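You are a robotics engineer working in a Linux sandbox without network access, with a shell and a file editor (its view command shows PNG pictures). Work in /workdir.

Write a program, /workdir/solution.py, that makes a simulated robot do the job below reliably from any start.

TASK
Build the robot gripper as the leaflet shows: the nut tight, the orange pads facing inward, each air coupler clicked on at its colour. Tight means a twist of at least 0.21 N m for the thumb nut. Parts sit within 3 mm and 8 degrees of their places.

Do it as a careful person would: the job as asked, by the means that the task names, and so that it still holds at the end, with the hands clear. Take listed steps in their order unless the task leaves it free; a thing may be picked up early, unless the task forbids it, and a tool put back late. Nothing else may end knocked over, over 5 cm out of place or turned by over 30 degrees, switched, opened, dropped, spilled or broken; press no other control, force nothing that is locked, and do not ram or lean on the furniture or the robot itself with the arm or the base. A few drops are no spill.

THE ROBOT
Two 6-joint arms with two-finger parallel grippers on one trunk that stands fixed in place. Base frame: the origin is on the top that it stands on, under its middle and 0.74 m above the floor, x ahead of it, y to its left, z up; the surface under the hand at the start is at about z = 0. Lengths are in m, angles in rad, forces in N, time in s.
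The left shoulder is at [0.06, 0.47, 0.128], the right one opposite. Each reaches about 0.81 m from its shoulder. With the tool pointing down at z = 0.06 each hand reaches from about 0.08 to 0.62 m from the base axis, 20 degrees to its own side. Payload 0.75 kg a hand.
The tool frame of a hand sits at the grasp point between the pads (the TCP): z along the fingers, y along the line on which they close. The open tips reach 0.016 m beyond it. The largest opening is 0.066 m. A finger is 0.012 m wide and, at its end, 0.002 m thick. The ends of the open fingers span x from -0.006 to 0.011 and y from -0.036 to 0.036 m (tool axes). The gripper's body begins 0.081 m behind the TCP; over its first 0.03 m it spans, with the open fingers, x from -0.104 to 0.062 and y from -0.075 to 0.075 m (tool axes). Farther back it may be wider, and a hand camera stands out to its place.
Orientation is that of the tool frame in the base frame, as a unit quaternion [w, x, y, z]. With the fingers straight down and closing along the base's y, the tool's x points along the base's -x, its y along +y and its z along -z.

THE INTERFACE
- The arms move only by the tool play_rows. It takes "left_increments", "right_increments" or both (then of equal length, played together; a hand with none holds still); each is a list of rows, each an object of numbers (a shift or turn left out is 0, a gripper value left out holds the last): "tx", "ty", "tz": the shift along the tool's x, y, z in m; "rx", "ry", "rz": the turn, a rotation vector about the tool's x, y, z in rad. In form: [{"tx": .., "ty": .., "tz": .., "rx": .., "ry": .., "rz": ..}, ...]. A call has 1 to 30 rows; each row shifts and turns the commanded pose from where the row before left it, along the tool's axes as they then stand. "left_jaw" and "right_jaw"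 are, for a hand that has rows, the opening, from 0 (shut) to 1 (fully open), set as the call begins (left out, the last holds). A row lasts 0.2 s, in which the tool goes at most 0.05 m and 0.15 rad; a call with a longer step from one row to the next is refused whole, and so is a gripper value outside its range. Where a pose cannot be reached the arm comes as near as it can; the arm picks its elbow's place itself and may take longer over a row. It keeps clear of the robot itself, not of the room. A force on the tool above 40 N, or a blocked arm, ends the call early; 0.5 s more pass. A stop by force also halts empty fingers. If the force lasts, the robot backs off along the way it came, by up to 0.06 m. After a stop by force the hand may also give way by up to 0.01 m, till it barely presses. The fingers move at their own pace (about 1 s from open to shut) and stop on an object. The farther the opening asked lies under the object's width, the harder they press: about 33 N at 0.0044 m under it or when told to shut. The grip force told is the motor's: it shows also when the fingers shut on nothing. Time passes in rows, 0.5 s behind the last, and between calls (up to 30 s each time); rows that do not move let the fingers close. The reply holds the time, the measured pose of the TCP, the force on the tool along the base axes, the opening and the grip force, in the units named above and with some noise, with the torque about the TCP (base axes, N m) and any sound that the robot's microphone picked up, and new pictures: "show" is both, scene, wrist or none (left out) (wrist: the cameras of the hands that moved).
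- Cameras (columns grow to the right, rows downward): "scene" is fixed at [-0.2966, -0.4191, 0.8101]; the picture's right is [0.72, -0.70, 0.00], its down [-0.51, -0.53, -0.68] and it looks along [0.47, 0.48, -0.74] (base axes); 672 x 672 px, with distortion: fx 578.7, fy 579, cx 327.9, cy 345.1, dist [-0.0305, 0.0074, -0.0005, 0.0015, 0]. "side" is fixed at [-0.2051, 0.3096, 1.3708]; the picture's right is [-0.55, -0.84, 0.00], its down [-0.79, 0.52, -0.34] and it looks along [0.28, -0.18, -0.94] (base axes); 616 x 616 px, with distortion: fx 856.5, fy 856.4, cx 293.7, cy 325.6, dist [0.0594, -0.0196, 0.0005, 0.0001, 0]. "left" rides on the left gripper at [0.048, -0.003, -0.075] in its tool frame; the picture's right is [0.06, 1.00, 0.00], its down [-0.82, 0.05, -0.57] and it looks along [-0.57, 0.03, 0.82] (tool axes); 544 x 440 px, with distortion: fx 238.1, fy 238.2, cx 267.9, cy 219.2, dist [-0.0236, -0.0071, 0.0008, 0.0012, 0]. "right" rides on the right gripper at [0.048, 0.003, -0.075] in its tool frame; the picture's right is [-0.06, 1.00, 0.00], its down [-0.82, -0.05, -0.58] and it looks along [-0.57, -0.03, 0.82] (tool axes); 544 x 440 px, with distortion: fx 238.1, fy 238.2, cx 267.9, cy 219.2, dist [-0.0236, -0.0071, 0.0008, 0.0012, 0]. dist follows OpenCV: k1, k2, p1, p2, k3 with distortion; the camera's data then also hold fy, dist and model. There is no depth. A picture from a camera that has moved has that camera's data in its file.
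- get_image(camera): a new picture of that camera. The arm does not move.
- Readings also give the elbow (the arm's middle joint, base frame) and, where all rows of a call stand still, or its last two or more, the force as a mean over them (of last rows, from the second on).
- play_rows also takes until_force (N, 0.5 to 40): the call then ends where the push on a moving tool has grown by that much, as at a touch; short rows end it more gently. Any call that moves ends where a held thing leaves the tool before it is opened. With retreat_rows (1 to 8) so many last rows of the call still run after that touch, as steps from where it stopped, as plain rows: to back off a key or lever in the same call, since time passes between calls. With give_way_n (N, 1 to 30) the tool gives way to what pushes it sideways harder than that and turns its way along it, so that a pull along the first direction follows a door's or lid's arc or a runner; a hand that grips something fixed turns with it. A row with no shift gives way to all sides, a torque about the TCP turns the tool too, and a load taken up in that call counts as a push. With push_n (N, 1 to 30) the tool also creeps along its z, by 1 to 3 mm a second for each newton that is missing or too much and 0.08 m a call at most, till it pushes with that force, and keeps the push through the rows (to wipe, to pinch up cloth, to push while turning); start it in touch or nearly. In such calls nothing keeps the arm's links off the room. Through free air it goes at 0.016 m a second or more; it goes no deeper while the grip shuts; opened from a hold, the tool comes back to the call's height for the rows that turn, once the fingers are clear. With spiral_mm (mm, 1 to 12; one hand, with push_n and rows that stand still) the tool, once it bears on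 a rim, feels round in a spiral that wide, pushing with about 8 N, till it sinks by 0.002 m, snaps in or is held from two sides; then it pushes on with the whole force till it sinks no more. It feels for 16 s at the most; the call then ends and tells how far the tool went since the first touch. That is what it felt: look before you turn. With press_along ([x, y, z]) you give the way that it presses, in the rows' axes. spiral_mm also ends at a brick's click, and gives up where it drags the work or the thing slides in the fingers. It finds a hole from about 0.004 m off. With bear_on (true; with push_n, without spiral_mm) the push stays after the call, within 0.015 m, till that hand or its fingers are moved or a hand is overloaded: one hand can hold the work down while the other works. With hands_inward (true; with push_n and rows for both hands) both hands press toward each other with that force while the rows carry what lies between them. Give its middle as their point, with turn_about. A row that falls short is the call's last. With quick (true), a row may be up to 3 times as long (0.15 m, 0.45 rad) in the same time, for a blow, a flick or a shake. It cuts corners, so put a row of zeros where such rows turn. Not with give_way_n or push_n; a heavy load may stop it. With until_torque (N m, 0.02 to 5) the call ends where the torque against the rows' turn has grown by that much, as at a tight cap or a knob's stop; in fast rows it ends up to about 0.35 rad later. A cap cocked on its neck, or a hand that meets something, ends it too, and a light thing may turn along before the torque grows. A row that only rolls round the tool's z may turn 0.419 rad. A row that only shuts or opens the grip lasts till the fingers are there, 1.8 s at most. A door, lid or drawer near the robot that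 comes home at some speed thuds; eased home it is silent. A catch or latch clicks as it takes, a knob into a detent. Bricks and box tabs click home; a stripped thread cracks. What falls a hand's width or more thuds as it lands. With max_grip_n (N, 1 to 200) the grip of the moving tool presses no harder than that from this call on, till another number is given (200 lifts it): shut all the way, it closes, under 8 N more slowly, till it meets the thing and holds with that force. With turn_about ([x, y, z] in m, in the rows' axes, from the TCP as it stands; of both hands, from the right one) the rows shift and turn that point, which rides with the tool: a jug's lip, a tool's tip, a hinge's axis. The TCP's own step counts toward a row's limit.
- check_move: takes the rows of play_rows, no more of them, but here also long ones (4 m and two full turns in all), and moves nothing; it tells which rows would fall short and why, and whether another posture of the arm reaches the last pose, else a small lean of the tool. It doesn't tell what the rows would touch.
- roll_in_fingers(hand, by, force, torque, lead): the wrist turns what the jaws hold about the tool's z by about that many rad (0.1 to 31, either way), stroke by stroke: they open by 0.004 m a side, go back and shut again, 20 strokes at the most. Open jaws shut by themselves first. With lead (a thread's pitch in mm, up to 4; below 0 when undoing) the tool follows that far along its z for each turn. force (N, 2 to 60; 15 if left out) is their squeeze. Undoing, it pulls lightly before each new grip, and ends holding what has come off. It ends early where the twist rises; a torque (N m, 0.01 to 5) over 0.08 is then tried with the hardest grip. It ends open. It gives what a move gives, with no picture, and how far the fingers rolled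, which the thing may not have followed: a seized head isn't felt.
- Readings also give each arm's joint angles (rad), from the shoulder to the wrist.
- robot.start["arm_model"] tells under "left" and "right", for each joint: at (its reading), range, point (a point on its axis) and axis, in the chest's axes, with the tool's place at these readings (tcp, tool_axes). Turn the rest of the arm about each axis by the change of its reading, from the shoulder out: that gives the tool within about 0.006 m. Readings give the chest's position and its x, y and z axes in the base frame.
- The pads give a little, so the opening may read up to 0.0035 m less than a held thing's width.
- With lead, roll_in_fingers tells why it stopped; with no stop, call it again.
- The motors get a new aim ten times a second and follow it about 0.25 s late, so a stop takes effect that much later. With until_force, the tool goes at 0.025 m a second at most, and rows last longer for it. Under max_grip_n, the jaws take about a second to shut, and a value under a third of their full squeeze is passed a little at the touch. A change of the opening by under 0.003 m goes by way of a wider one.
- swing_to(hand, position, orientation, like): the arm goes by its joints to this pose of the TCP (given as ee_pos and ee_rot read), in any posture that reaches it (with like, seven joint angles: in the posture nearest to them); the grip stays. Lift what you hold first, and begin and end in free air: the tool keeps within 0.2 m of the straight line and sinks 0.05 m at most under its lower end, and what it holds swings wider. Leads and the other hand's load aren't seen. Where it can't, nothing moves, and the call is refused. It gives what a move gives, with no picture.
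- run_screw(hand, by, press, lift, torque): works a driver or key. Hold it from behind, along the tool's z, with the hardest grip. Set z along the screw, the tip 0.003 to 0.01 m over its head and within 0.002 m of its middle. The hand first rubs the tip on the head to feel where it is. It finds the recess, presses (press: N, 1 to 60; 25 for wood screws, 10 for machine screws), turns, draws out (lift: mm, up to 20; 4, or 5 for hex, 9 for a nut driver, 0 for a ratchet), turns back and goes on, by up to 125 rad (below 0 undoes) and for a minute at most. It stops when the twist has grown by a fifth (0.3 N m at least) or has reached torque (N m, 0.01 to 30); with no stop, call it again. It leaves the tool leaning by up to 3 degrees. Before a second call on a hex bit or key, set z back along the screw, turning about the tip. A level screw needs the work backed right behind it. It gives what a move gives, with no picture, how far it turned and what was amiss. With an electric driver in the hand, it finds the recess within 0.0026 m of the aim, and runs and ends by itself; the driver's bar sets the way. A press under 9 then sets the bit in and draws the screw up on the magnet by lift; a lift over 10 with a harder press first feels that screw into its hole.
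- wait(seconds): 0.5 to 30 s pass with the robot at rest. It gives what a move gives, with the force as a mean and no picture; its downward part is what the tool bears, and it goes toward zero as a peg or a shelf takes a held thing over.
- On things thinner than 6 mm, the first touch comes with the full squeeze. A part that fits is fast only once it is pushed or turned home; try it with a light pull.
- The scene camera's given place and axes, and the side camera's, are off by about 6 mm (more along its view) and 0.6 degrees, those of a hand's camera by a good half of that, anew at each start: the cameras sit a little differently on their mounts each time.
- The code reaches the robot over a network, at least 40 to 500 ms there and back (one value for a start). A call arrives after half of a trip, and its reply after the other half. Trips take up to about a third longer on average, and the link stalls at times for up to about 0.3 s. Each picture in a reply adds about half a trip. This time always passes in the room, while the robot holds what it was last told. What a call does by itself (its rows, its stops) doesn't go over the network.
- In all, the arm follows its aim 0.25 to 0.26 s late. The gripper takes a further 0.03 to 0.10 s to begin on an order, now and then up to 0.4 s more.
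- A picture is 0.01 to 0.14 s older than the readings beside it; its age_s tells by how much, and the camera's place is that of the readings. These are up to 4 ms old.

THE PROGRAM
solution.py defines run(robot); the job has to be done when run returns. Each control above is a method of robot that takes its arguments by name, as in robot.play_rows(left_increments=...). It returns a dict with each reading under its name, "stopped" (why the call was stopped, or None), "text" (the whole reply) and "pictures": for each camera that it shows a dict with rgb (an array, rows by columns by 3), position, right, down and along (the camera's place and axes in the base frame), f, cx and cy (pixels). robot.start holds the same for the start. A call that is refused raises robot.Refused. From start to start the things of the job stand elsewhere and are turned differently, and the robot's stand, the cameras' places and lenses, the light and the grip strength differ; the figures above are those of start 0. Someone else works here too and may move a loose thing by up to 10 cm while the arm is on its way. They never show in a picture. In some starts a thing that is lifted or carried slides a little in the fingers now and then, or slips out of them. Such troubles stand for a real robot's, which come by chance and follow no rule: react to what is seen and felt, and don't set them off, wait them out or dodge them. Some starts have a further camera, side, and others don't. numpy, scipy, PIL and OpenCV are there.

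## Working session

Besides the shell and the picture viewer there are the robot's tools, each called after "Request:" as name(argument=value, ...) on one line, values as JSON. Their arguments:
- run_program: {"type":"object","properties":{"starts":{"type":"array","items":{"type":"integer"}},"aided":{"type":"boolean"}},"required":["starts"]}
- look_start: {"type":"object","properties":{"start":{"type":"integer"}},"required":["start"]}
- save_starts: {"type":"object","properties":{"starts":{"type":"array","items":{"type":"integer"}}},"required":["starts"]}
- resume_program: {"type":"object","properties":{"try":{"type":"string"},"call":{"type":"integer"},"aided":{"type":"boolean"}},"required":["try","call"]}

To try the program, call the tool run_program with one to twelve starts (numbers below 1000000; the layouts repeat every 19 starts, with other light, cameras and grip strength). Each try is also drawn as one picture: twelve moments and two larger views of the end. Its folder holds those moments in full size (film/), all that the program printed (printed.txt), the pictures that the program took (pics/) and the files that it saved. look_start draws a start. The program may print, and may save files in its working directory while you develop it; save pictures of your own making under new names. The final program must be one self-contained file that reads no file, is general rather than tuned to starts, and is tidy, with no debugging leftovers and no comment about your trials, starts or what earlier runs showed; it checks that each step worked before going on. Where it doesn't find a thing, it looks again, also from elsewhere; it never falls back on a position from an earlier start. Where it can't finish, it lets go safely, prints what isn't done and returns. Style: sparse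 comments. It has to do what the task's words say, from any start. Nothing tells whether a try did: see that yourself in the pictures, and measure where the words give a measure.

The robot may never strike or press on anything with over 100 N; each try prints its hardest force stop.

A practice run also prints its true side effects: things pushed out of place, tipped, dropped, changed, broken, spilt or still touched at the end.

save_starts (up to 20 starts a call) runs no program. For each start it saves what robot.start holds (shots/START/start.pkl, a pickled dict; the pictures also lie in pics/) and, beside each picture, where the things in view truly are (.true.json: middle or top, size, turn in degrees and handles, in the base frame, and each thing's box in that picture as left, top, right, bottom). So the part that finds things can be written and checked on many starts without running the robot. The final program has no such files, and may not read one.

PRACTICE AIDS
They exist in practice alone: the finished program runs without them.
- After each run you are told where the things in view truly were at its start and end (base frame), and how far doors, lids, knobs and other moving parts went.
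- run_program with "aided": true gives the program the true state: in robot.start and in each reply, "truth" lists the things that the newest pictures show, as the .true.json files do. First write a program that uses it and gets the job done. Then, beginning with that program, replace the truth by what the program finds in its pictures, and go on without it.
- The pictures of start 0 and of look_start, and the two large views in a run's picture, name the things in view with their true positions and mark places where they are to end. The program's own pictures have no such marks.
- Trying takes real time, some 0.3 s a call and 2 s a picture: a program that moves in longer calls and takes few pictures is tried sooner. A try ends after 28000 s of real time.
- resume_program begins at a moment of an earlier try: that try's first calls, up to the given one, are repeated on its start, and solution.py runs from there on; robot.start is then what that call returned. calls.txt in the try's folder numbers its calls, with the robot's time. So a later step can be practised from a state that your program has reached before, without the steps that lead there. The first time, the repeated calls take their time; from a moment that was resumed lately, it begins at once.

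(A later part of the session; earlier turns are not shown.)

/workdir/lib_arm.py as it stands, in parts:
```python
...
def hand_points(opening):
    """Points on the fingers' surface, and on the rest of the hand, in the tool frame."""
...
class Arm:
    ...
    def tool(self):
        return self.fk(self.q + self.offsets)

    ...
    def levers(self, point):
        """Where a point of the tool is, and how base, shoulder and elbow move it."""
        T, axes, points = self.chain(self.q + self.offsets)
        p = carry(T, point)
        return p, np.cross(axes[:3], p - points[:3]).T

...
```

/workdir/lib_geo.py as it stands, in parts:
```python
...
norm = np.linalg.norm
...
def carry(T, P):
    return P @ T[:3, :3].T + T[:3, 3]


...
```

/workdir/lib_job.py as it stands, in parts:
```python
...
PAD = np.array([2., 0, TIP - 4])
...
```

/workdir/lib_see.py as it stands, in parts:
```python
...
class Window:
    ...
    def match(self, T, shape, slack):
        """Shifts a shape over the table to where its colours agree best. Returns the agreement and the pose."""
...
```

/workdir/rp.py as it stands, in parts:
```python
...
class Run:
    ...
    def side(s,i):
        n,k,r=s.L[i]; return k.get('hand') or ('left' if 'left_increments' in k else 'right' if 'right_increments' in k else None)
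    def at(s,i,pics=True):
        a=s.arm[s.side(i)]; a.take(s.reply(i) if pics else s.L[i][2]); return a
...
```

View /workdir/v/a.png

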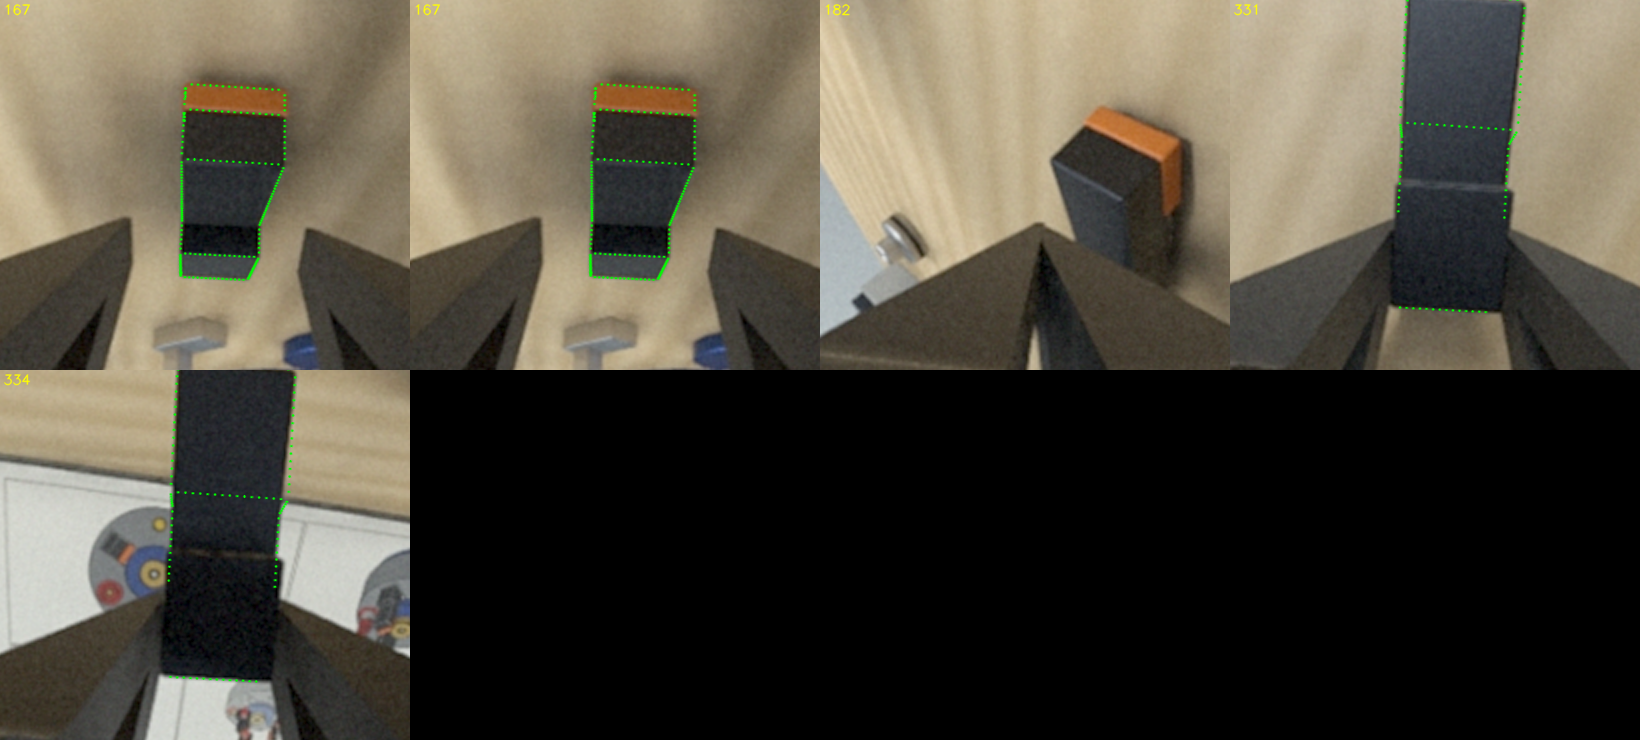

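```bash
cd /workdir && cat > u14.py <<'E'
from rp import *
R=Run(sys.argv[1])
for i in range(int(sys.argv[2]),int(sys.argv[3])):
    n,k,r=R.L[i]; s=R.side(i); rows=k.get(s+'_increments',[])
    d=np.array([[x.get(c,0) for c in('tx','ty','tz','rx','ry','rz')] for x in rows]).sum(0)*1e3 if rows else ''
    if 'refused' in r: print(i,d,r['refused']); continue
    a=R.at(i,False)
    print(i,n[:4],len(rows),np.round(d) if rows else '','pad',carry(a.tool,PAD).round(),'q',(a.q*1e3).round(),r[s+'_contact_force'],'det %.2g'%np.linalg.cond(a.levers(PAD)[1]))
E
python3 u14.py 014_start28 166 176; python3 u14.py 014_start28 281 285
```

```text
166 play 1 [0. 0. 0. 0. 0. 0.] pad [224. 397.  73.] q [ -281.  -445.  2656.   631.  1187. -2171.] [0.9, -0.8, 1.0] det 6
167 play 7 [-3. -1. 48. 18. -3. 15.] pad [223. 368.  36.] q [ -108.  -333.  2740.   757.   959. -2210.] [0.8, 0.2, 1.9] det 5.9
168 play 4 [15. -0. 18. -1. -2. -2.] pad [223. 368.  28.] q [ -108.  -296.  2750.   776.   930. -2257.] [-0.8, 0.0, 0.5] det 5.9
169 play 2 [ -1.   6.  -0.  89.  -2. -40.] pad [225. 369.  25.] q [ -102.  -206.  2690.   732.   978. -2194.] [-3.1, 0.4, -0.3] det 5.2
170 play 2 [ -0.   0.  -0.  67.   0. -31.] pad [224. 369.  26.] q [  -95.  -155.  2645.   695.  1028. -2140.] [-2.1, -0.5, -0.5] det 4.9
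171 play 2 [  0.  -0.   1.  72.  -2. -34.] pad [223. 369.  26.] q [  -87.  -105.  2607.   667.  1074. -2087.] [-2.0, 0.0, 0.1] det 4.6
172 play 2 [  0.   0.   1.  64.  -2. -39.] pad [223. 370.  25.] q [  -84.   -48.  2566.   639.  1120. -2046.] [-2.7, 0.0, 0.7] det 4.3
173 play 2 [  0.   0.   1.  65.   1. -26.] pad [222. 370.  24.] q [  -75.     1.  2528.   612.  1164. -2005.] [-2.2, -0.6, -0.6] det 4
174 play 2 [  0.   0.   0.  62.   8. -23.] pad [222. 370.  24.] q [  -59.    47.  2491.   590.  1202. -1963.] [-2.0, 0.9, 0.5] det 3.8
175 play 2 [  0.   1.   0.  54.   8. -27.] pad [222. 369.  24.] q [  -49.    89.  2459.   572.  1239. -1937.] [-2.0, 0.1, 0.7] det 3.6
281 play 1 [0. 0. 0. 0. 0. 0.] pad [203. 384.  80.] q [  57. -773. 2730.  419. 1047. 1756.] [-0.2, 0.1, 0.5] det 7.8
282 play 7 [-1.  2. 48. -7. -1. -0.] pad [207. 372.  50.] q [ 148. -660. 2794.  468.  860. 1756.] [0.0, 0.7, 0.5] det 7.8
283 play 6 [-10.   2.  23.  -3.  -1.  -2.] pad [207. 372.  50.] q [ 148. -661. 2794.  468.  860. 1756.] [0.8, -0.9, 0.5] det 7.8
284 [  -0.43   -4.16    6.02 -283.33 -159.37  -84.64] row 1 steps farther than a row can; nothing moved
```

```bash
cd /workdir && cat > u15.py <<'E'
from rp import *
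import glob,os,collections
R=Run('014_start28'); print([l for l in R.L[283][2]['text'].split('\n') if not re.match(r'(left_|right_|chest|time)',l)], R.L[283][2].keys())
print(R.arms[0].limits)
rows=[]
for d in sorted(glob.glob('runs/01[34]_start*')):
    R=Run(os.path.basename(d))
    for n in R.notes:
        if '  grip ' in n:
            i=int(n.split()[0]); a=R.at(i,False); e=np.array([float(x) for x in re.search(r'\[(.*)\]',n).group(1).split()])
            fi,ho=hand_points(30); H=carry(a.tool,ho); rows.append((a.q[2],a.q[4],norm(e),norm(H[:,:2]-a.shoulder[:2],axis=1).min(),norm(a.tool[:2,3]-a.shoulder[:2]),int(d.split('start')[1]),i))
X=np.array(rows); print(X[np.argsort(-X[:,0])][:16]); print(X[X[:,2]>3.5])
E
python3 u15.py
```

```text
["left hand out of reach, approached as far as the arm can: row 1 (row 1: the arm would meet the robot's body; short by 0.006 m and 0.0 rad)", "left joints allow a turn about the tool's z of: [0.0, -0.175]"] dict_keys(['stopped', 'text', 'time_s', 'left_ee_pos', 'left_ee_rot', 'left_contact_force', 'left_torque', 'left_width', 'left_grip_force', 'left_joint angles', 'left_elbow', 'left hand out of reach, approached as far as the arm can', 'right_ee_pos', 'right_ee_rot', 'right_contact_force', 'right_torque', 'right_width', 'right_grip_force', 'right_joint angles', 'right_elbow', "left joints allow a turn about the tool's z of", 'chest position', 'chest axes', 'truth', 'pictures'])
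[[-3.05  3.05]
 [-1.82  1.22]
 [ 0.03  3.11]
 [-3.05  3.05]
 [-1.83  2.2 ]
 [-3.05  3.05]]
[[  2.68   0.82   1.05  78.73 164.85   8.   222.  ]
 [  2.68   0.92   2.43  86.62 137.45   5.   213.  ]
 [  2.67   1.03   0.54  76.9  132.62  26.   418.  ]
 [  2.67   1.04   0.96  77.13 132.43   7.   214.  ]
 [  2.65   0.95   0.89  79.89 159.23  22.   382.  ]
 [  2.63   0.84   1.01 109.39 184.47  30.   492.  ]
 [  2.61   0.92   0.76  93.14 178.92  18.   593.  ]
 [  2.61   0.96   0.78 110.96 199.08  28.    74.  ]
 [  2.6    0.82   1.03 110.23 195.89   1.   235.  ]
 [  2.6    0.83   0.98 111.22 195.37  20.   341.  ]
 [  2.59   0.76   1.19 127.4  200.38  18.   368.  ]
 [  2.55   0.78   1.03 131.78 215.63  22.   551.  ]
 [  2.54   0.92   1.07 114.81 200.15   9.   546.  ]
 [  2.52   0.79   0.62 138.94 224.27  13.   235.  ]
 [  2.49   0.78   0.4  149.66 234.73  23.   363.  ]
 [  2.49   0.81   1.3  147.86 230.3   18.   655.  ]]
[[  2.05   0.93   4.95 246.16 345.72  15.   307.  ]
 [  0.79   1.48   5.37 495.07 567.26   9.   565.  ]
 [  2.32   1.45  21.55 153.39 194.04  28.   182.  ]
 [  2.28   1.44  19.41 152.07 183.94  28.   239.  ]]
```

```bash
cd /workdir && ls && wc -l lib_*.py solution.py && cat b.sh mk.py
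```

```text
G.json
b.sh
cal1.pkl
cal1.py
cal2.pkl
cal2.py
cam.py
cs1.py
dev.py
ds1.py
e1.py
ed.py
ft1.pkl
ft1.py
gd.py
gd1.py
gd2.py
gd3.py
gdA.pkl
gdB.pkl
geo1.py
geo2.pkl
geo2.py
hov_013.pkl
kin0.py
lib_arm.py
lib_cal.py
lib_dev.py
lib_geo.py
lib_job.py
lib_parts.py
lib_plan.py
lib_see.py
logw.py
mk.py
mont.py
mv1.py
o1.txt
o2.txt
old
old_parts.py
pg1.pkl
pg1.py
pg2.py
pg3.py
pics
plot.py
q1.py
q2.py
q3.py
q4.py
q5.py
q6.py
rep.sh
rlog.py
rp.py
runs
sg1.pkl
sg1.py
shots
sl1.py
sl2.py
solution.py
start0
sv.py
sv2.py
sv3.py
sv3_010_start0.pkl
sv3_010_start7.pkl
sv4.py
sv5.py
t1.py
t2.py
t3.py
top.pkl
u1.py
u10.py
u11.py
u12.py
u13.py
u14.py
u15.py
u2.py
u3.py
u4.py
u5.py
u6.py
u7.py
u8.py
u9.py
v
vis0.py
x_drop.py
x_nut.py
   262 lib_arm.py
    66 lib_cal.py
    55 lib_dev.py
   294 lib_geo.py
   480 lib_job.py
    92 lib_parts.py
   219 lib_plan.py
   227 lib_see.py
  1695 solution.py
  3390 total
python3 mk.py lib_geo.py lib_parts.py lib_arm.py lib_see.py lib_cal.py lib_plan.py lib_job.py lib_dev.py "$@"
import sys,re
out=''
for f in sys.argv[1:]:
    out+=re.sub(r'(?m)^from (vis0|kin0|lib\w*) import \*\n','',open(f).read())+'\n'
open('solution.py','w').write(out)
```

```bash
cd /workdir && cat lib_geo.py lib_parts.py
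```

```text
import cv2
import numpy as np
from scipy.spatial.transform import Rotation

# Lengths are in mm and angles in rad, except where the robot is addressed.
DEG = np.pi / 180
UP = np.array([0., 0., 1.])
DOWN = np.diag([-1., 1., -1.])
inv = np.linalg.inv
norm = np.linalg.norm


class Trouble(Exception):
    """A step didn't go as planned."""


def proper(R):
    return Rotation.from_matrix(R).as_matrix()


def rot(v):
    return cv2.Rodrigues(np.array(v, float))[0]


def rotvec(R):
    return Rotation.from_matrix(R).as_rotvec()


def pose(p=(0, 0, 0), R=None):
    T = np.eye(4)
    T[:3, 3] = p
    if R is not None:
        T[:3, :3] = R
    return T


def flat(x=0., y=0., yaw=0., z=0.):
    return pose((x, y, z), rot(UP * yaw))


def twist(x):
    return pose(x[:3], rot(x[3:6]))


def untwist(T):
    return np.r_[T[:3, 3], rotvec(T[:3, :3])]


def about(point, x):
    return pose(point) @ twist(x) @ pose(-np.array(point, float))


def raised(T, height):
    return pose(UP * height) @ T


def carry(T, P):
    return P @ T[:3, :3].T + T[:3, 3]


def yaw_of(T):
    return np.arctan2(T[1, 0], T[0, 0])


def wrap(a):
    return (a + np.pi) % (2 * np.pi) - np.pi


class Box:
    def __init__(self, x, y, z, colour, yaw=0.):
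        self.lo, self.hi = np.array([x, y, z], float).T
        self.colour, self.R = colour, rot(UP * yaw)

    def depth(self, P):
        Q = P @ self.R
        return np.minimum(Q - self.lo, self.hi + UP * (0 if self.colour else 20) - Q).min(-1)

    def edges(self, step):
        out = []
        for i, t in enumerate(np.eye(3)):
            j, k = (i + 1) % 3, (i + 2) % 3
            n = max(2, int((self.hi[i] - self.lo[i]) / step))
            along = np.linspace(self.lo[i], self.hi[i], n + 2)[1:-1]
            for u in (self.lo[j], self.hi[j]):
                for v in (self.lo[k], self.hi[k]):
                    p = np.zeros((n, 3))
                    p[:, i], p[:, j], p[:, k] = along, u, v
                    out.append(np.stack([p, p * 0 + t, p * 0 + np.eye(3)[j]], 1) @ self.R.T)
        return np.concatenate(out)


class Cylinder:
    def __init__(self, r, z, colour, at=(0., 0.), taper=0.):
        self.r, self.z, self.colour, self.at, self.taper = r, z, colour, np.array(at[:2], float), taper

    def radius(self, z):
        return self.r - self.taper * (z - self.z[0]) / (self.z[1] - self.z[0])

    def depth(self, P):
        z, top = P[..., 2], self.z[1] + (0 if self.colour else 20)
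        radial = self.radius(z) - np.hypot(P[..., 0] - self.at[0], P[..., 1] - self.at[1])
        return np.minimum(radial, np.minimum(z - self.z[0], top - z))

    def edges(self, step):
        n = max(16, int(2 * np.pi * self.r / step))
        a = (np.arange(n) + .5) * 2 * np.pi / n
        out = np.stack([np.cos(a), np.sin(a), 0 * a], 1)
        return np.concatenate([np.stack([out * self.radius(z) + np.r_[self.at, z], np.cross(UP, out), out], 1)
                               for z in self.z])

    def outline(self, eye, step):
        d = eye[:2] - self.at
        if norm(d) < 1.5 * self.r:
            return np.zeros((0, 3, 3))
        n = max(2, int((self.z[1] - self.z[0]) / step / 2))
        rows = []
        for side in (-1, 1):
            a = np.arctan2(d[1], d[0]) + side * np.arccos(self.r / norm(d))
            out = np.array([np.cos(a), np.sin(a), 0])
            rows += [[out * self.radius(z) + np.r_[self.at, z], UP, out] for z in np.linspace(*self.z, n + 2)[1:-1]]
        return np.array(rows)


class Shape:
    """Solids laid over one another in order; one of colour 0 is a hollow, open at the top."""

    def __init__(self, solids, step=1.3):
        self.solids, self.step = solids, step
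        E = np.concatenate([s.edges(step) for s in solids])
        a, b = 0.05 * E[:, 2], 0.05 * np.cross(E[:, 1], E[:, 2])
        near = np.stack([self.colour(E[:, 0] + i * a + j * b) for i in (-1, 1) for j in (-1, 1)], 1)
        filled = (near > 0).sum(1)
        two_tone = (filled == 2) & (near.sum(1) != 2 * near.max(1))
        E = E[(filled == 1) | two_tone]
        self.corners = E[np.unique(E[:, :2].reshape(-1, 6).round(2), axis=0, return_index=True)[1]]
        self.radius = norm(E[:, 0, :2], axis=1).max()
        self.height = E[:, 0, 2].max()
        r = np.arange(-self.radius, self.radius + 1, 0.75 * step)
        P = np.stack(np.meshgrid(r, r, np.arange(0.3, self.height, 0.75 * step)), -1).reshape(-1, 3)
        depth = self.depth(P)
        self.skin = P[(depth > 0) & (depth < step)]
        self.tints = self.colour(self.skin)
        slope = np.stack([self.depth(self.skin - e) - self.depth(self.skin + e) for e in np.eye(3) * .6], 1)
        self.outward = slope / (norm(slope, axis=1, keepdims=True) + 1e-9)

    def colour(self, P):
        c = np.zeros(P.shape[:-1], int)
        for s in self.solids:
            c[s.depth(P) > 0] = s.colour
        return c

    def depth(self, P):
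        d = np.full(P.shape[:-1], -1e3)
        for s in self.solids:
            d = np.maximum(d, s.depth(P)) if s.colour else np.minimum(d, -s.depth(P))
        return d

    def edges(self, eye):
        out = [self.corners]
        for s in self.solids:
            if isinstance(s, Cylinder) and s.colour and s.z[1] - s.z[0] > 4:
                E = s.outline(eye, self.step)
                out.append(E[(self.depth(E[:, 0] + 0.1 * E[:, 2]) < 0) & (self.depth(E[:, 0] - 0.1 * E[:, 2]) > 0)])
        return np.concatenate(out)


SIGHT = np.cumsum(np.linspace(0.5, 3.0, 48))


def hidden(P, eye, blockers):
    """Which points P have a blocker (pose, shape, margin) between them and the eye."""
    d = eye - P
    length = norm(d, axis=1, keepdims=True)
    Q = P[:, None] + np.minimum(SIGHT, length)[..., None] * (d / length)[:, None]
    out = np.zeros(len(P), bool)
    for T, shape, margin in blockers:
        L = carry(inv(T), Q)
        close = (np.hypot(L[..., 0], L[..., 1]) < shape.radius + 3) & (L[..., 2] < shape.height + 3)
        hit = np.zeros(close.shape, bool)
        hit[close] = shape.depth(L[close]) > -margin
        out |= hit.any(1)
    return out


class View:
    def __init__(self, pic):
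        self.height, self.width = pic['rgb'].shape[:2]
        self.K = np.array([[pic['f'], 0, pic['cx']], [0, pic.get('fy', pic['f']), pic['cy']], [0, 0, 1.]])
        self.dist = np.array(pic.get('dist', np.zeros(5)), float)
        axes = np.stack([pic['right'], pic['down'], pic['along']], 1)
        self.T = pose(np.array(pic['position']) * 1e3, proper(axes))
        self.covered = np.zeros((self.height, self.width), np.uint8)
        self.img = cv2.GaussianBlur(pic['rgb'].astype(np.float32), (0, 0), 0.7)

    def project(self, P):
        z = np.maximum(P[..., 2], 1.)
        x, y = P[..., 0] / z, P[..., 1] / z
        k1, k2, p1, p2, k3 = self.dist
        r2 = np.minimum(x * x + y * y, 3.)
        g = 1 + r2 * (k1 + r2 * (k2 + r2 * k3))
        u = x * g + 2 * p1 * x * y + p2 * (r2 + 2 * x * x)
        v = y * g + p1 * (r2 + 2 * y * y) + 2 * p2 * x * y
        return np.stack([u, v], -1) * self.K.diagonal()[:2] + self.K[:2, 2]

    def rays(self, uv):
        n = cv2.undistortPoints(np.array(uv, float).reshape(-1, 1, 2), self.K, self.dist).reshape(-1, 2)
        return np.c_[n, np.ones(len(n))]

    def within(self, uv, border=3):
        return ((uv > border) & (uv < np.array([self.width, self.height]) - 1 - border)).all(-1)

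    def sample(self, uv, img=None):
        uv = np.clip(uv, -1e3, 1e4).astype(np.float32)
        return cv2.remap(self.img if img is None else img, uv[..., 0], uv[..., 1], cv2.INTER_LINEAR,
                         borderMode=cv2.BORDER_REPLICATE)

    def shows(self, P):
        uv = self.project(P)
        u, v = np.clip(uv + .5, 0, [self.width - 1, self.height - 1]).astype(int).T
        return self.within(uv) & (P[..., 2] > 10) & (self.covered[v, u] == 0).T

    def cover(self, P):
        """Masks out what points, given in the camera's frame, hide."""
        mask = np.zeros_like(self.covered)
        cv2.fillConvexPoly(mask, cv2.convexHull(self.project(P).round().astype(np.int32)), 1)
        self.covered |= cv2.dilate(mask, np.ones((5, 5), np.uint8))

    def normals(self, T, E):
        uv = self.project(carry(T, E[:, 0]))
        t = self.project(carry(T, E[:, 0] + 0.1 * E[:, 1])) - uv
        t /= norm(t, axis=1, keepdims=True) + 1e-9
        return uv, t, np.c_[t[:, 1], -t[:, 0]]

    def snap(self, T, E, reach):
        """For each model edge point, the nearby picture edge: place, normal and weight."""
        uv, t, n = self.normals(T, E)
        d = np.arange(-reach - 1, reach + 1.01, 0.5)
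        grid = uv[:, None] + d[None, :, None] * n[:, None]
        profile = sum(self.sample(grid + k * t[:, None]) for k in (-1.3, 0, 1.3)) / 3
        g, d = norm(profile[:, 2:] - profile[:, :-2], axis=2), d[1:-1]
        peak = (g[:, 1:-1] >= g[:, 2:]) & (g[:, 1:-1] > g[:, :-2])
        worth = np.where(peak, np.sqrt(g[:, 1:-1]) * np.exp(-(d[1:-1] / reach) ** 2 * 0.7), 0)
        i, k = worth.argmax(1) + 1, np.arange(len(E))
        a, b, c = g[k, i - 1], g[k, i], g[k, i + 1]
        shift = d[i] + 0.25 * np.clip((a - c) / np.minimum(a - 2 * b + c, -1e-6), -1, 1)
        good = (worth.max(1) > 0) & self.within(uv)
        return uv + shift[:, None] * n, n, np.where(good, b * b / (b * b + 64), 0)


COARSE = (20, 14, 9, 6, 4, 2.5, 2)
MEDIUM = COARSE[2:]


def prior(*sigmas):
    return np.diag(1 / np.array(sigmas, float) ** 2)


def fit(view, place, shape, x, information, reaches, blockers=(), edges=None):
    """Fits parameters x of place(x), a shape's pose in the camera, to the picture's edges.

    information: inverse covariance of the prior, which lies at x = 0.
    Returns x, the picture's own information on it, and the share of edges that were met.
    """
    x = np.array(x, float)
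    seen, share, E = np.zeros((len(x), len(x))), 0., None
    for count, reach in enumerate(reaches):
        T = place(x)
        if count % 2 == 0:
            E = visible(view, T, shape, blockers) if edges is None else edges
        if len(E) < 8:
            return x, seen * 0, 0.
        target, n, weight = view.snap(T, E, reach)

        def miss(v):
            return ((view.project(carry(place(v), E[:, 0])) - target) * n).sum(1)

        scale = max(0.45, 0.22 * reach)
        J = np.stack([(miss(x + 1e-5 * e) - miss(x)) / 1e-5 for e in np.eye(len(x))], 1)
        for _ in range(5):
            r = miss(x)
            w = weight / (1 + (r / scale) ** 2) / (2 * scale) ** 2
            seen = (J.T * w) @ J
            x = x - np.linalg.solve(seen + information, (J.T * w) @ r + information @ x)
        share = float(np.mean(weight * np.exp(-miss(x) ** 2 / 2)))
    return x, seen, share


def visible(view, T, shape, blockers):
    eye = inv(T)[:3, 3]
    E = shape.edges(eye)
    P = carry(T, E[:, 0])
    keep = view.shows(P)
    E, P = E[keep], P[keep]
    return E[~hidden(P, np.zeros(3), [(T, shape, -0.12)] + list(blockers))]
from lib_geo import *
WOOD, STEEL, BRASS, BRONZE, BLUE, RED, ORANGE, BLACK, SHEEN, MIRROR = range(10)
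TOP = 50.
STUD = 75.5
PORT = 47.1
POST = 7.3
PITCH = 1.25


def around(radius, degrees, z=0.):
    return flat(yaw=degrees * DEG) @ flat(radius, z=z)


def body_shape():
    solids = [Cylinder(62, (5, TOP), STEEL)]
    solids += [Box((0, 55), (-10.4, 10.4), (TOP - 12, TOP), 0, a * DEG) for a in (60, 180, 300)]
    solids += [Cylinder(18.3, (TOP - 28, TOP), 0), Cylinder(6.1, (TOP - 20, TOP), 0, (PORT, 0)),
               Cylinder(3.8, (TOP - 28, STUD), STEEL)]
    for angle, colour in ((120, RED), (240, BLUE)):
        at = around(PORT, angle)[:2, 3]
        solids += [Cylinder(12.4, (TOP - 1, TOP), colour, at), Cylinder(3.8, (TOP - .5, TOP + 10.7), BRASS, at)]
    return Shape(solids, 2.2)


def coupler_shape(colour):
    return Shape([Cylinder(7.55, (.9, 17), STEEL), Cylinder(8.05, (15.8, 27), colour), Cylinder(3, (15, 27), 0)], 1.)


class Mark:
    """A patch of colour by which a part is spotted."""

    def __init__(self, tints, points):
        self.tints, self.at = tints, points.mean(0)
        self.area = np.sort(np.ptp(points, axis=0))[1:].prod() * 0.8


class Kind:
    """A sort of part. Its frame has z up from its foot and, if it has sides, x outward once fitted.

    waist: where the pads take it; widths: its width there, closing along its y and its x;
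    seats: its places in the body's frame; gate: the height of its foot at which it must be in line;
    falls: the turns (degrees about its x and y) in which it may lie when toppled;
    short: how far above its seat it is let go.
    """

    def __init__(self, name, shape, waist, widths, seats, gate, falls, short=0.):
        self.name, self.shape, self.waist, self.widths = name, shape, np.array(waist, float), widths
        self.seats, self.gate, self.short, self.round = seats, gate, short, len(widths) == 1
        top = ORANGE if ORANGE in shape.tints else shape.tints[shape.skin[:, 2].argmax()]
        self.marks = [Mark([top], shape.skin[shape.tints == top])]
        self.marks += [Mark([SHEEN, ORANGE], shape.skin)] * int(top == ORANGE)
        self.middle = shape.skin.mean(0)
        self.falls = [self.lying(rot(np.r_[turn, 0] * DEG)) for turn in falls]

    def lying(self, R):
        """Its pose on the table when turned by R, with its middle over the origin."""
        low = (self.shape.corners[:, 0] @ R[2]).min() if R[2, 2] < .99 else 0
        return pose(-np.r_[(R @ self.middle)[:2], low], R)


BODY = body_shape()
PISTON = Kind('piston', Shape([Cylinder(17.45, (0, 12.5), STEEL), Cylinder(17.45, (4.7, 8), BLACK),
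                               Cylinder(8.45, (12, 26.4), STEEL), Cylinder(5.1, (-1, 26.4), 0)]),
              (0, 0, 24), [17.6], [flat(z=TOP - 28)], STUD, [(0, 90), (0, 122), (0, 180)])
RING = Kind('bronze ring', Shape([Cylinder(18.2, (0, 13), BRONZE, taper=1.4), Cylinder(10.6, (-1, 13), 0)]),
            (0, 0, 11.5), [35.6], [flat(z=TOP - 13.7)], TOP, [(0, 90)], short=7.)
SLIDE = Kind('jaw slide', Shape([Box((-17.5, 17.5), (-9.45, 9.45), (0, 12.1), STEEL),
                                 Box((POST - 5.25, POST + 5.25), (-5.2, 5.2), (11, 25.7), STEEL)]),
             (POST, 0, 19.5), [11, 11], [around(36.5, a, TOP - 12) for a in (60, 180, 300)], TOP,
             [(90, 0), (-90, 0), (0, 90), (0, -90), (0, 110), (0, -145)])
COVER = Kind('round cover', Shape([Cylinder(27.8, (1.5, 9.7), BLUE), Cylinder(5.15, (-1, 9.7), 0)]),
             (0, 0, 7.5), [56], [flat(z=TOP)], STUD, [])
NUT = Kind('thumb nut', Shape([Cylinder(7.5, (0, 7), BRASS), Cylinder(14.5, (5.5, 17), BRASS, taper=1.15),
                               Cylinder(4.95, (-1, 17), 0)]),
           (0, 0, 11.5), [28], [flat(z=TOP + 10)], STUD, [(0, 90), (0, 180)], short=7.5)
FINGER = Kind('gripper finger', Shape([Box((-9.75, 9.75), (-9.8, 9.8), (0, 21.6), BLACK),
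                                       Box((-9.2, 1.4), (-9.8, 9.8), (21, 52.5), BLACK),
                                       Box((-14.8, -9.2), (-9.8, 9.8), (34.4, 52.5), ORANGE)]),
              (-5, 0, 41.5), [20, 17], [around(36.5 + POST, a, TOP) for a in (60, 180, 300)], TOP + 14,
              [(90, 0), (-90, 0), (0, -82), (0, 105), (0, 180)])
COUPLERS = [
    Kind(name + ' air coupler', coupler_shape(colour), (0, 0, 20.5), [16], [around(PORT, angle, TOP)], TOP + 10.7,
         [(0, 90), (0, 180)]) for name, colour, angle in (('red', RED, 120), ('blue', BLUE, 240))]
SENSOR = Kind('jaw sensor', Shape([Cylinder(5.7, (1, 31), STEEL), Cylinder(5.95, (30.3, 42), BRASS)], 1.),
              (0, 0, 33.5), [12], [around(PORT, 0, TOP - 20)], TOP, [(0, 90), (0, 180)])
ORDER = [PISTON, RING, SLIDE, SLIDE, SLIDE, COVER, NUT, FINGER, FINGER, FINGER, *COUPLERS, SENSOR]


class Part:
    def __init__(self, kind, T, score=0.):
        self.kind, self.T, self.score = kind, T, score
        self.middle, self.upright = carry(T, kind.middle), T[2, 2] > .95
```

```bash
cd /workdir && cat lib_arm.py
```

```text
from lib_geo import *
JOINTS = [0, 1, 3, 4, 5, 6]
TIP = 15.5
FULL_OPENING = 66.
SLACK = np.array([5, 5, 7, 15, 15, 40]) * 1e-4
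# Outline of one finger as the hand's camera sees it: tool x, depth behind the pad, tool z.
FINGER_OUTLINE = np.array([[[8.7, 2.24, 14.5], [13.6, 13.3, -10.5]],
                           [[-1., 0., TIP], [7., 0., TIP]],
                           [[-2., .13, 13.5], [-16.4, 4.15, -25.5]]])


def both_fingers(P, opening):
    return [P * [1, s, 1] + [0, s * opening / 2, 0] for s in (-1, 1)]


def finger_edges(opening):
    rows = []
    for lines in both_fingers(FINGER_OUTLINE, opening):
        for (a, b), n in zip(lines, (14, 8, 20)):
            rows += [[p, (b - a) / norm(b - a), UP] for p in np.linspace(a, b, n)]
    return np.array(rows)


def hand_points(opening):
    """Points on the fingers' surface, and on the rest of the hand, in the tool frame."""
    wedge = [[x, t, TIP - d] for d in (0, 4, 8, 13, 19, 26, 34, 42)
             for x in np.linspace(-2.5 - .37 * d, 8.5 + .2 * d, 4) for t in (.1 * d, 2 + .44 * d)]
    root = [[x, t, z] for x in (-28, -5, 18) for t in (5, 25, 42) for z in (-35, -60)]
    housing = [[x, y, z] for x in (-110, -70, 35, 68) for y in (-28, 28) for z in (-75, -135)]
    housing += [[x, y, z] for x in (-35, 35) for y in (-78, 78) for z in (-78, -115)]
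    housing += [[x, y, -210] for x in (-45, 45) for y in (-45, 45)]
    return (np.concatenate(both_fingers(np.array(wedge), opening)),
            np.concatenate(both_fingers(np.array(root, float), opening) + [housing]))


class Arm:
    """One arm. Its poses are true ones: the joint readings plus calibrated offsets."""

    def __init__(self, robot, side):
        self.robot, self.side = robot, side
        start = robot.start
        model = start['arm_model'][side]
        chest = pose(np.array(start['chest position']) * 1e3, proper(np.array(start['chest axes']).T))
        self.zero, self.limits = np.array(model['at'])[JOINTS], np.array(model['range'])[JOINTS]
        axes = np.array(model['axis'])[JOINTS] @ chest[:3, :3].T
        self.axes = axes / norm(axes, axis=1, keepdims=True)
        self.points = carry(chest, np.array(model['point'])[JOINTS] * 1e3)
        self.rest = chest @ pose(np.array(model['tcp']) * 1e3, proper(np.array(model['tool_axes']).T))
        self.shoulder, self.sense = self.points[1], np.sign(self.axes[5] @ self.rest[:3, 2])
        self.wrist = carry(inv(self.rest), self.points[4])
        self.span = norm(self.points[2] - self.shoulder) + norm(self.points[4] - self.points[2])
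        self.offsets, self.bias, self.lead = np.zeros(6), np.zeros(6), np.full(6, 0.9)
        self.take(start)
        self.aim, self.synced, self.clicked = self.q.copy(), False, False
        self.mount = self.nominal_mount = inv(self.fk(self.q)) @ View(start['pictures'][side]).T

    def chain(self, q):
        T, axes, points = np.eye(4), [], []
        for a, p, turn in zip(self.axes, self.points, q - self.zero):
            axes.append(T[:3, :3] @ a)
            points.append(carry(T, p))
            R = rot(a * turn)
            T = T @ pose(p - R @ p, R)
        return T @ self.rest, np.array(axes), np.array(points)

    def fk(self, q):
        return self.chain(q)[0]

    def jacobian(self, q):
        T, axes, points = self.chain(q)
        return T, np.c_[np.cross(axes, T[:3, 3] - points), axes].T

    def stretch(self, T):
        return norm(carry(T, self.wrist) - self.shoulder) / self.span

    def solve(self, T, near=None):
        """Joint readings at which the tool truly stands at T, or None."""
        if self.stretch(T) > 0.997:
            return None
        if near is None:
            q = np.array([0., 0.3, 1.3, 0., 1.6, 0.])
            here, there = self.chain(q)[2][4] - self.shoulder, carry(T, self.wrist) - self.shoulder
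            q[0] = self.axes[0, 2] * wrap(np.arctan2(there[1], there[0]) - np.arctan2(here[1], here[0]))
            q[5] = self.sense * yaw_of(inv(self.fk(q)) @ T)
        else:
            q = near + self.offsets
        weight = np.r_[[2e-3] * 3, 1, 1, 1]
        for _ in range(30):
            F, J = self.jacobian(q)
            miss = weight * np.r_[T[:3, 3] - F[:3, 3], rotvec(T[:3, :3] @ F[:3, :3].T)]
            if np.abs(miss).max() < 2e-5:
                q = q - self.offsets
                q[5] = wrap(q[5]) if near is None else q[5]
                return q if self.room(q) > 0.02 else None
            J = J * weight[:, None]
            step = np.linalg.solve(J.T @ J + 1e-6 * np.eye(6), J.T @ miss)
            q = q + step * min(1, 0.4 / np.abs(step).max())
        return None

    def room(self, q):
        return np.minimum(q - self.limits[:, 0], self.limits[:, 1] - q).min()

    def softness(self, q):
        """How far each joint sags from its aim, and how far its friction holds it back."""
        T, axes, points = self.chain(q)
        load = np.zeros(3)
        for centre, weight in ((points[2], 5.9e-3), (points[4], 8.8e-3), (carry(T, UP * -110), 8.8e-3)):
            load -= np.cross(axes[:3], centre - points[:3])[:, 2] * weight
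        sag = np.array([0, 2.14 * load[1], 1.77 * load[2], 0, 0, 0])
        friction = np.array([5.5, 1.5 + 1.25 * abs(load[1]), 9.5, 2.5, 2.5, 6.5])
        return sag * 1e-3, friction * 1e-3

    def readings(self, reply):
        q = np.array(reply[self.side + '_joint angles'])[JOINTS]
        T, J = self.jacobian(q)
        return q + np.linalg.pinv(J[:3]) @ (np.array(reply[self.side + '_ee_pos']) * 1e3 - T[:3, 3])

    def take(self, reply):
        self.reply, self.q, self.opening = reply, self.readings(reply), reply[self.side + '_width'] * 1e3

    @property
    def tool(self):
        return self.fk(self.q + self.offsets)

    def aim_for(self, q, way):
        """The aim that brings joints moving that way to q; those of way 0 are left slack there."""
        sag, friction = self.softness(q)
        return q - sag + friction * (self.bias + way * self.lead)

    def learn(self, start, way):
        miss = (self.aim - self.aim_for(self.q, way)) / self.softness(self.q)[1]
        miss = 0.1 * np.clip(miss, -1, 1) * ((self.q - start) * way > 2e-3)
        self.bias, self.lead = np.clip(self.bias + miss, -.6, .6), np.clip(self.lead + miss * way, .4, 1.8)

    def call(self, control, **arguments):
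        try:
            self.take(getattr(self.robot, control)(**arguments))
        except self.robot.Refused as refusal:
            raise Trouble(f'{control} was refused: {refusal}')
        self.synced = self.synced and not self.reply['stopped']
        self.clicked |= any(sound in (self.reply.get('heard') or '') for sound in ('click', 'snap'))

    def swing(self, q):
        """Goes by the joints to the readings q. A shoulder that overshoots ends no lower than that."""
        start, way = self.q, np.sign(q - self.q) * (np.abs(q - self.q) > SLACK)
        aim = self.aim_for(q, np.r_[way[0], -way.any().astype(int), way[2:]])
        T = self.fk(aim)
        x, y, z, w = Rotation.from_matrix(T[:3, :3]).as_quat().tolist()
        try:
            self.call('swing_to', hand=self.side, position=(T[:3, 3] / 1e3).tolist(), orientation=[w, x, y, z],
                      like=np.insert(aim, 2, 0.).tolist())
        except Trouble:
            if np.abs(q - start).max() < 0.5:
                raise
            note('swing split')
            self.swing((start + q) / 2)
            return self.swing(q)
        self.aim, self.synced = aim, not self.reply['stopped']
        if not self.synced:
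            raise Trouble('the arm was stopped')
        self.learn(start, way)

    def play(self, rows, opening=None, **options):
        options[self.side + '_increments'] = rows
        if opening is not None:
            options[self.side + '_jaw'] = float(np.clip(opening / FULL_OPENING, 0, 1))
        self.call('play_rows', **options)

    def glide(self, path, touching=False, **options):
        """Moves through joint readings."""
        if not self.synced:
            self.swing(self.q)
        start, anchor, aim, way, rows = self.q, self.q, self.aim, np.zeros(6), []
        for q in path:
            moving = np.abs(q - anchor) > SLACK
            way, anchor = np.where(moving, np.sign(q - anchor), way), np.where(moving, q, anchor)
            before, aim = self.fk(aim), self.aim_for(q, way)
            step = untwist(inv(before) @ self.fk(aim)) / [1e3, 1e3, 1e3, 1, 1, 1]
            rows.append(dict(zip(('tx', 'ty', 'tz', 'rx', 'ry', 'rz'), step.tolist())))
        self.play(rows + [{}], **options)
        self.aim = aim
        if not touching:
            if self.reply['stopped']:
                raise Trouble('the arm was stopped')
            self.learn(start, way)

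    def line(self, T, pace=15., **options):
        """Moves straight to T, by at most pace mm a row."""
        here, path = self.tool, [self.q]
        shift, turn = T[:3, 3] - here[:3, 3], rotvec(here[:3, :3].T @ T[:3, :3])
        n = int(min(28, max(norm(shift) / pace, norm(turn) / 0.08) + 1))
        for u in np.arange(1, n + 1) / n:
            path.append(self.solve(pose(here[:3, 3] + u * shift, here[:3, :3] @ rot(u * turn)), path[-1]))
            if path[-1] is None:
                raise Trouble('out of reach')
        self.glide(path[1:], **options)

    def levers(self, point):
        """Where a point of the tool is, and how base, shoulder and elbow move it."""
        T, axes, points = self.chain(self.q + self.offsets)
        p = carry(T, point)
        return p, np.cross(axes[:3], p - points[:3]).T

    def line_up(self, point, target, above, tolerance):
        """Brings a point of the tool to where the shoulder alone would lower it on the target."""
        for count in range(12):
            p, J = self.levers(point)
            if count > 2 and norm((target - p)[:2]) > 8:
                raise Trouble('the hand is held back')
            step = np.linalg.solve(J, target - p)
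            step *= np.abs(step) * norm(J[:2], axis=0) > tolerance * (1 + count / 12)
            rise = target[2] + above - p[2] - J[2, 2] * step[2]
            step[1] = rise / J[2, 1] if abs(rise) > 1 else 0
            if not step.any():
                break
            self.glide([self.q + np.r_[step, 0, 0, 0]])

    def dip(self, point, depth):
        step = np.array([0, -depth / self.levers(point)[1][2, 1], 0, 0, 0, 0])
        self.glide([self.q + u * step for u in np.linspace(.2, 1, 5)], touching=True)

    def relax(self):
        self.glide([self.q], touching=True)

    def roll(self, angle, pace, **options):
        rows = int(abs(angle) / pace) + 1
        self.play([{'rz': angle / rows}] * rows, **options)
        self.aim = self.aim + np.r_[0, 0, 0, 0, 0, self.sense * angle]

    def rolled(self):
        return self.sense * self.q[5]

    def roll_torque(self):
        return abs(self.tool[:3, 2] @ self.reply[self.side + '_torque'])

    def feel(self):
        """Presses down and feels round for the way in."""
        self.relax()
        self.play([{}] * 3, push_n=10, spiral_mm=3, press_along=(-self.tool[2, :3]).tolist())
        note('   felt', self.reply['text'].split('\n')[-1][-150:], self.reply['stopped'])
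        self.synced = False

    def grip(self, opening, **options):
        self.play([{}], opening, **options)

    def look(self):
        if self.side not in self.reply.get('pictures', {}):
            self.play([{}], show='wrist')
        return self.view(self.reply)

    def view(self, reply):
        """The hand's picture in a reply, with its true pose and the fingers masked out."""
        view = View(reply['pictures'][self.side])
        view.T = self.fk(self.readings(reply) + self.offsets) @ self.mount
        outline = np.array([[8.7, 0, TIP], [8.7, 2.2, TIP], [17.6, 22, -30], [19, 70, -32], [-30, 90, -62],
                            [-31, 8, -64], [-16.4, 4.1, -25.5], [-1.7, 0, TIP]])
        for corners in both_fingers(outline, reply[self.side + '_width'] * 1e3):
            P = carry(inv(self.mount), corners)
            uv = P[:, :2] / P[:, 2:] * view.K.diagonal()[:2] + view.K[:2, 2]
            cv2.fillPoly(view.covered, [uv.round().astype(np.int32)], 1)
        view.covered = cv2.dilate(view.covered, np.ones((7, 7), np.uint8))
        return view
```

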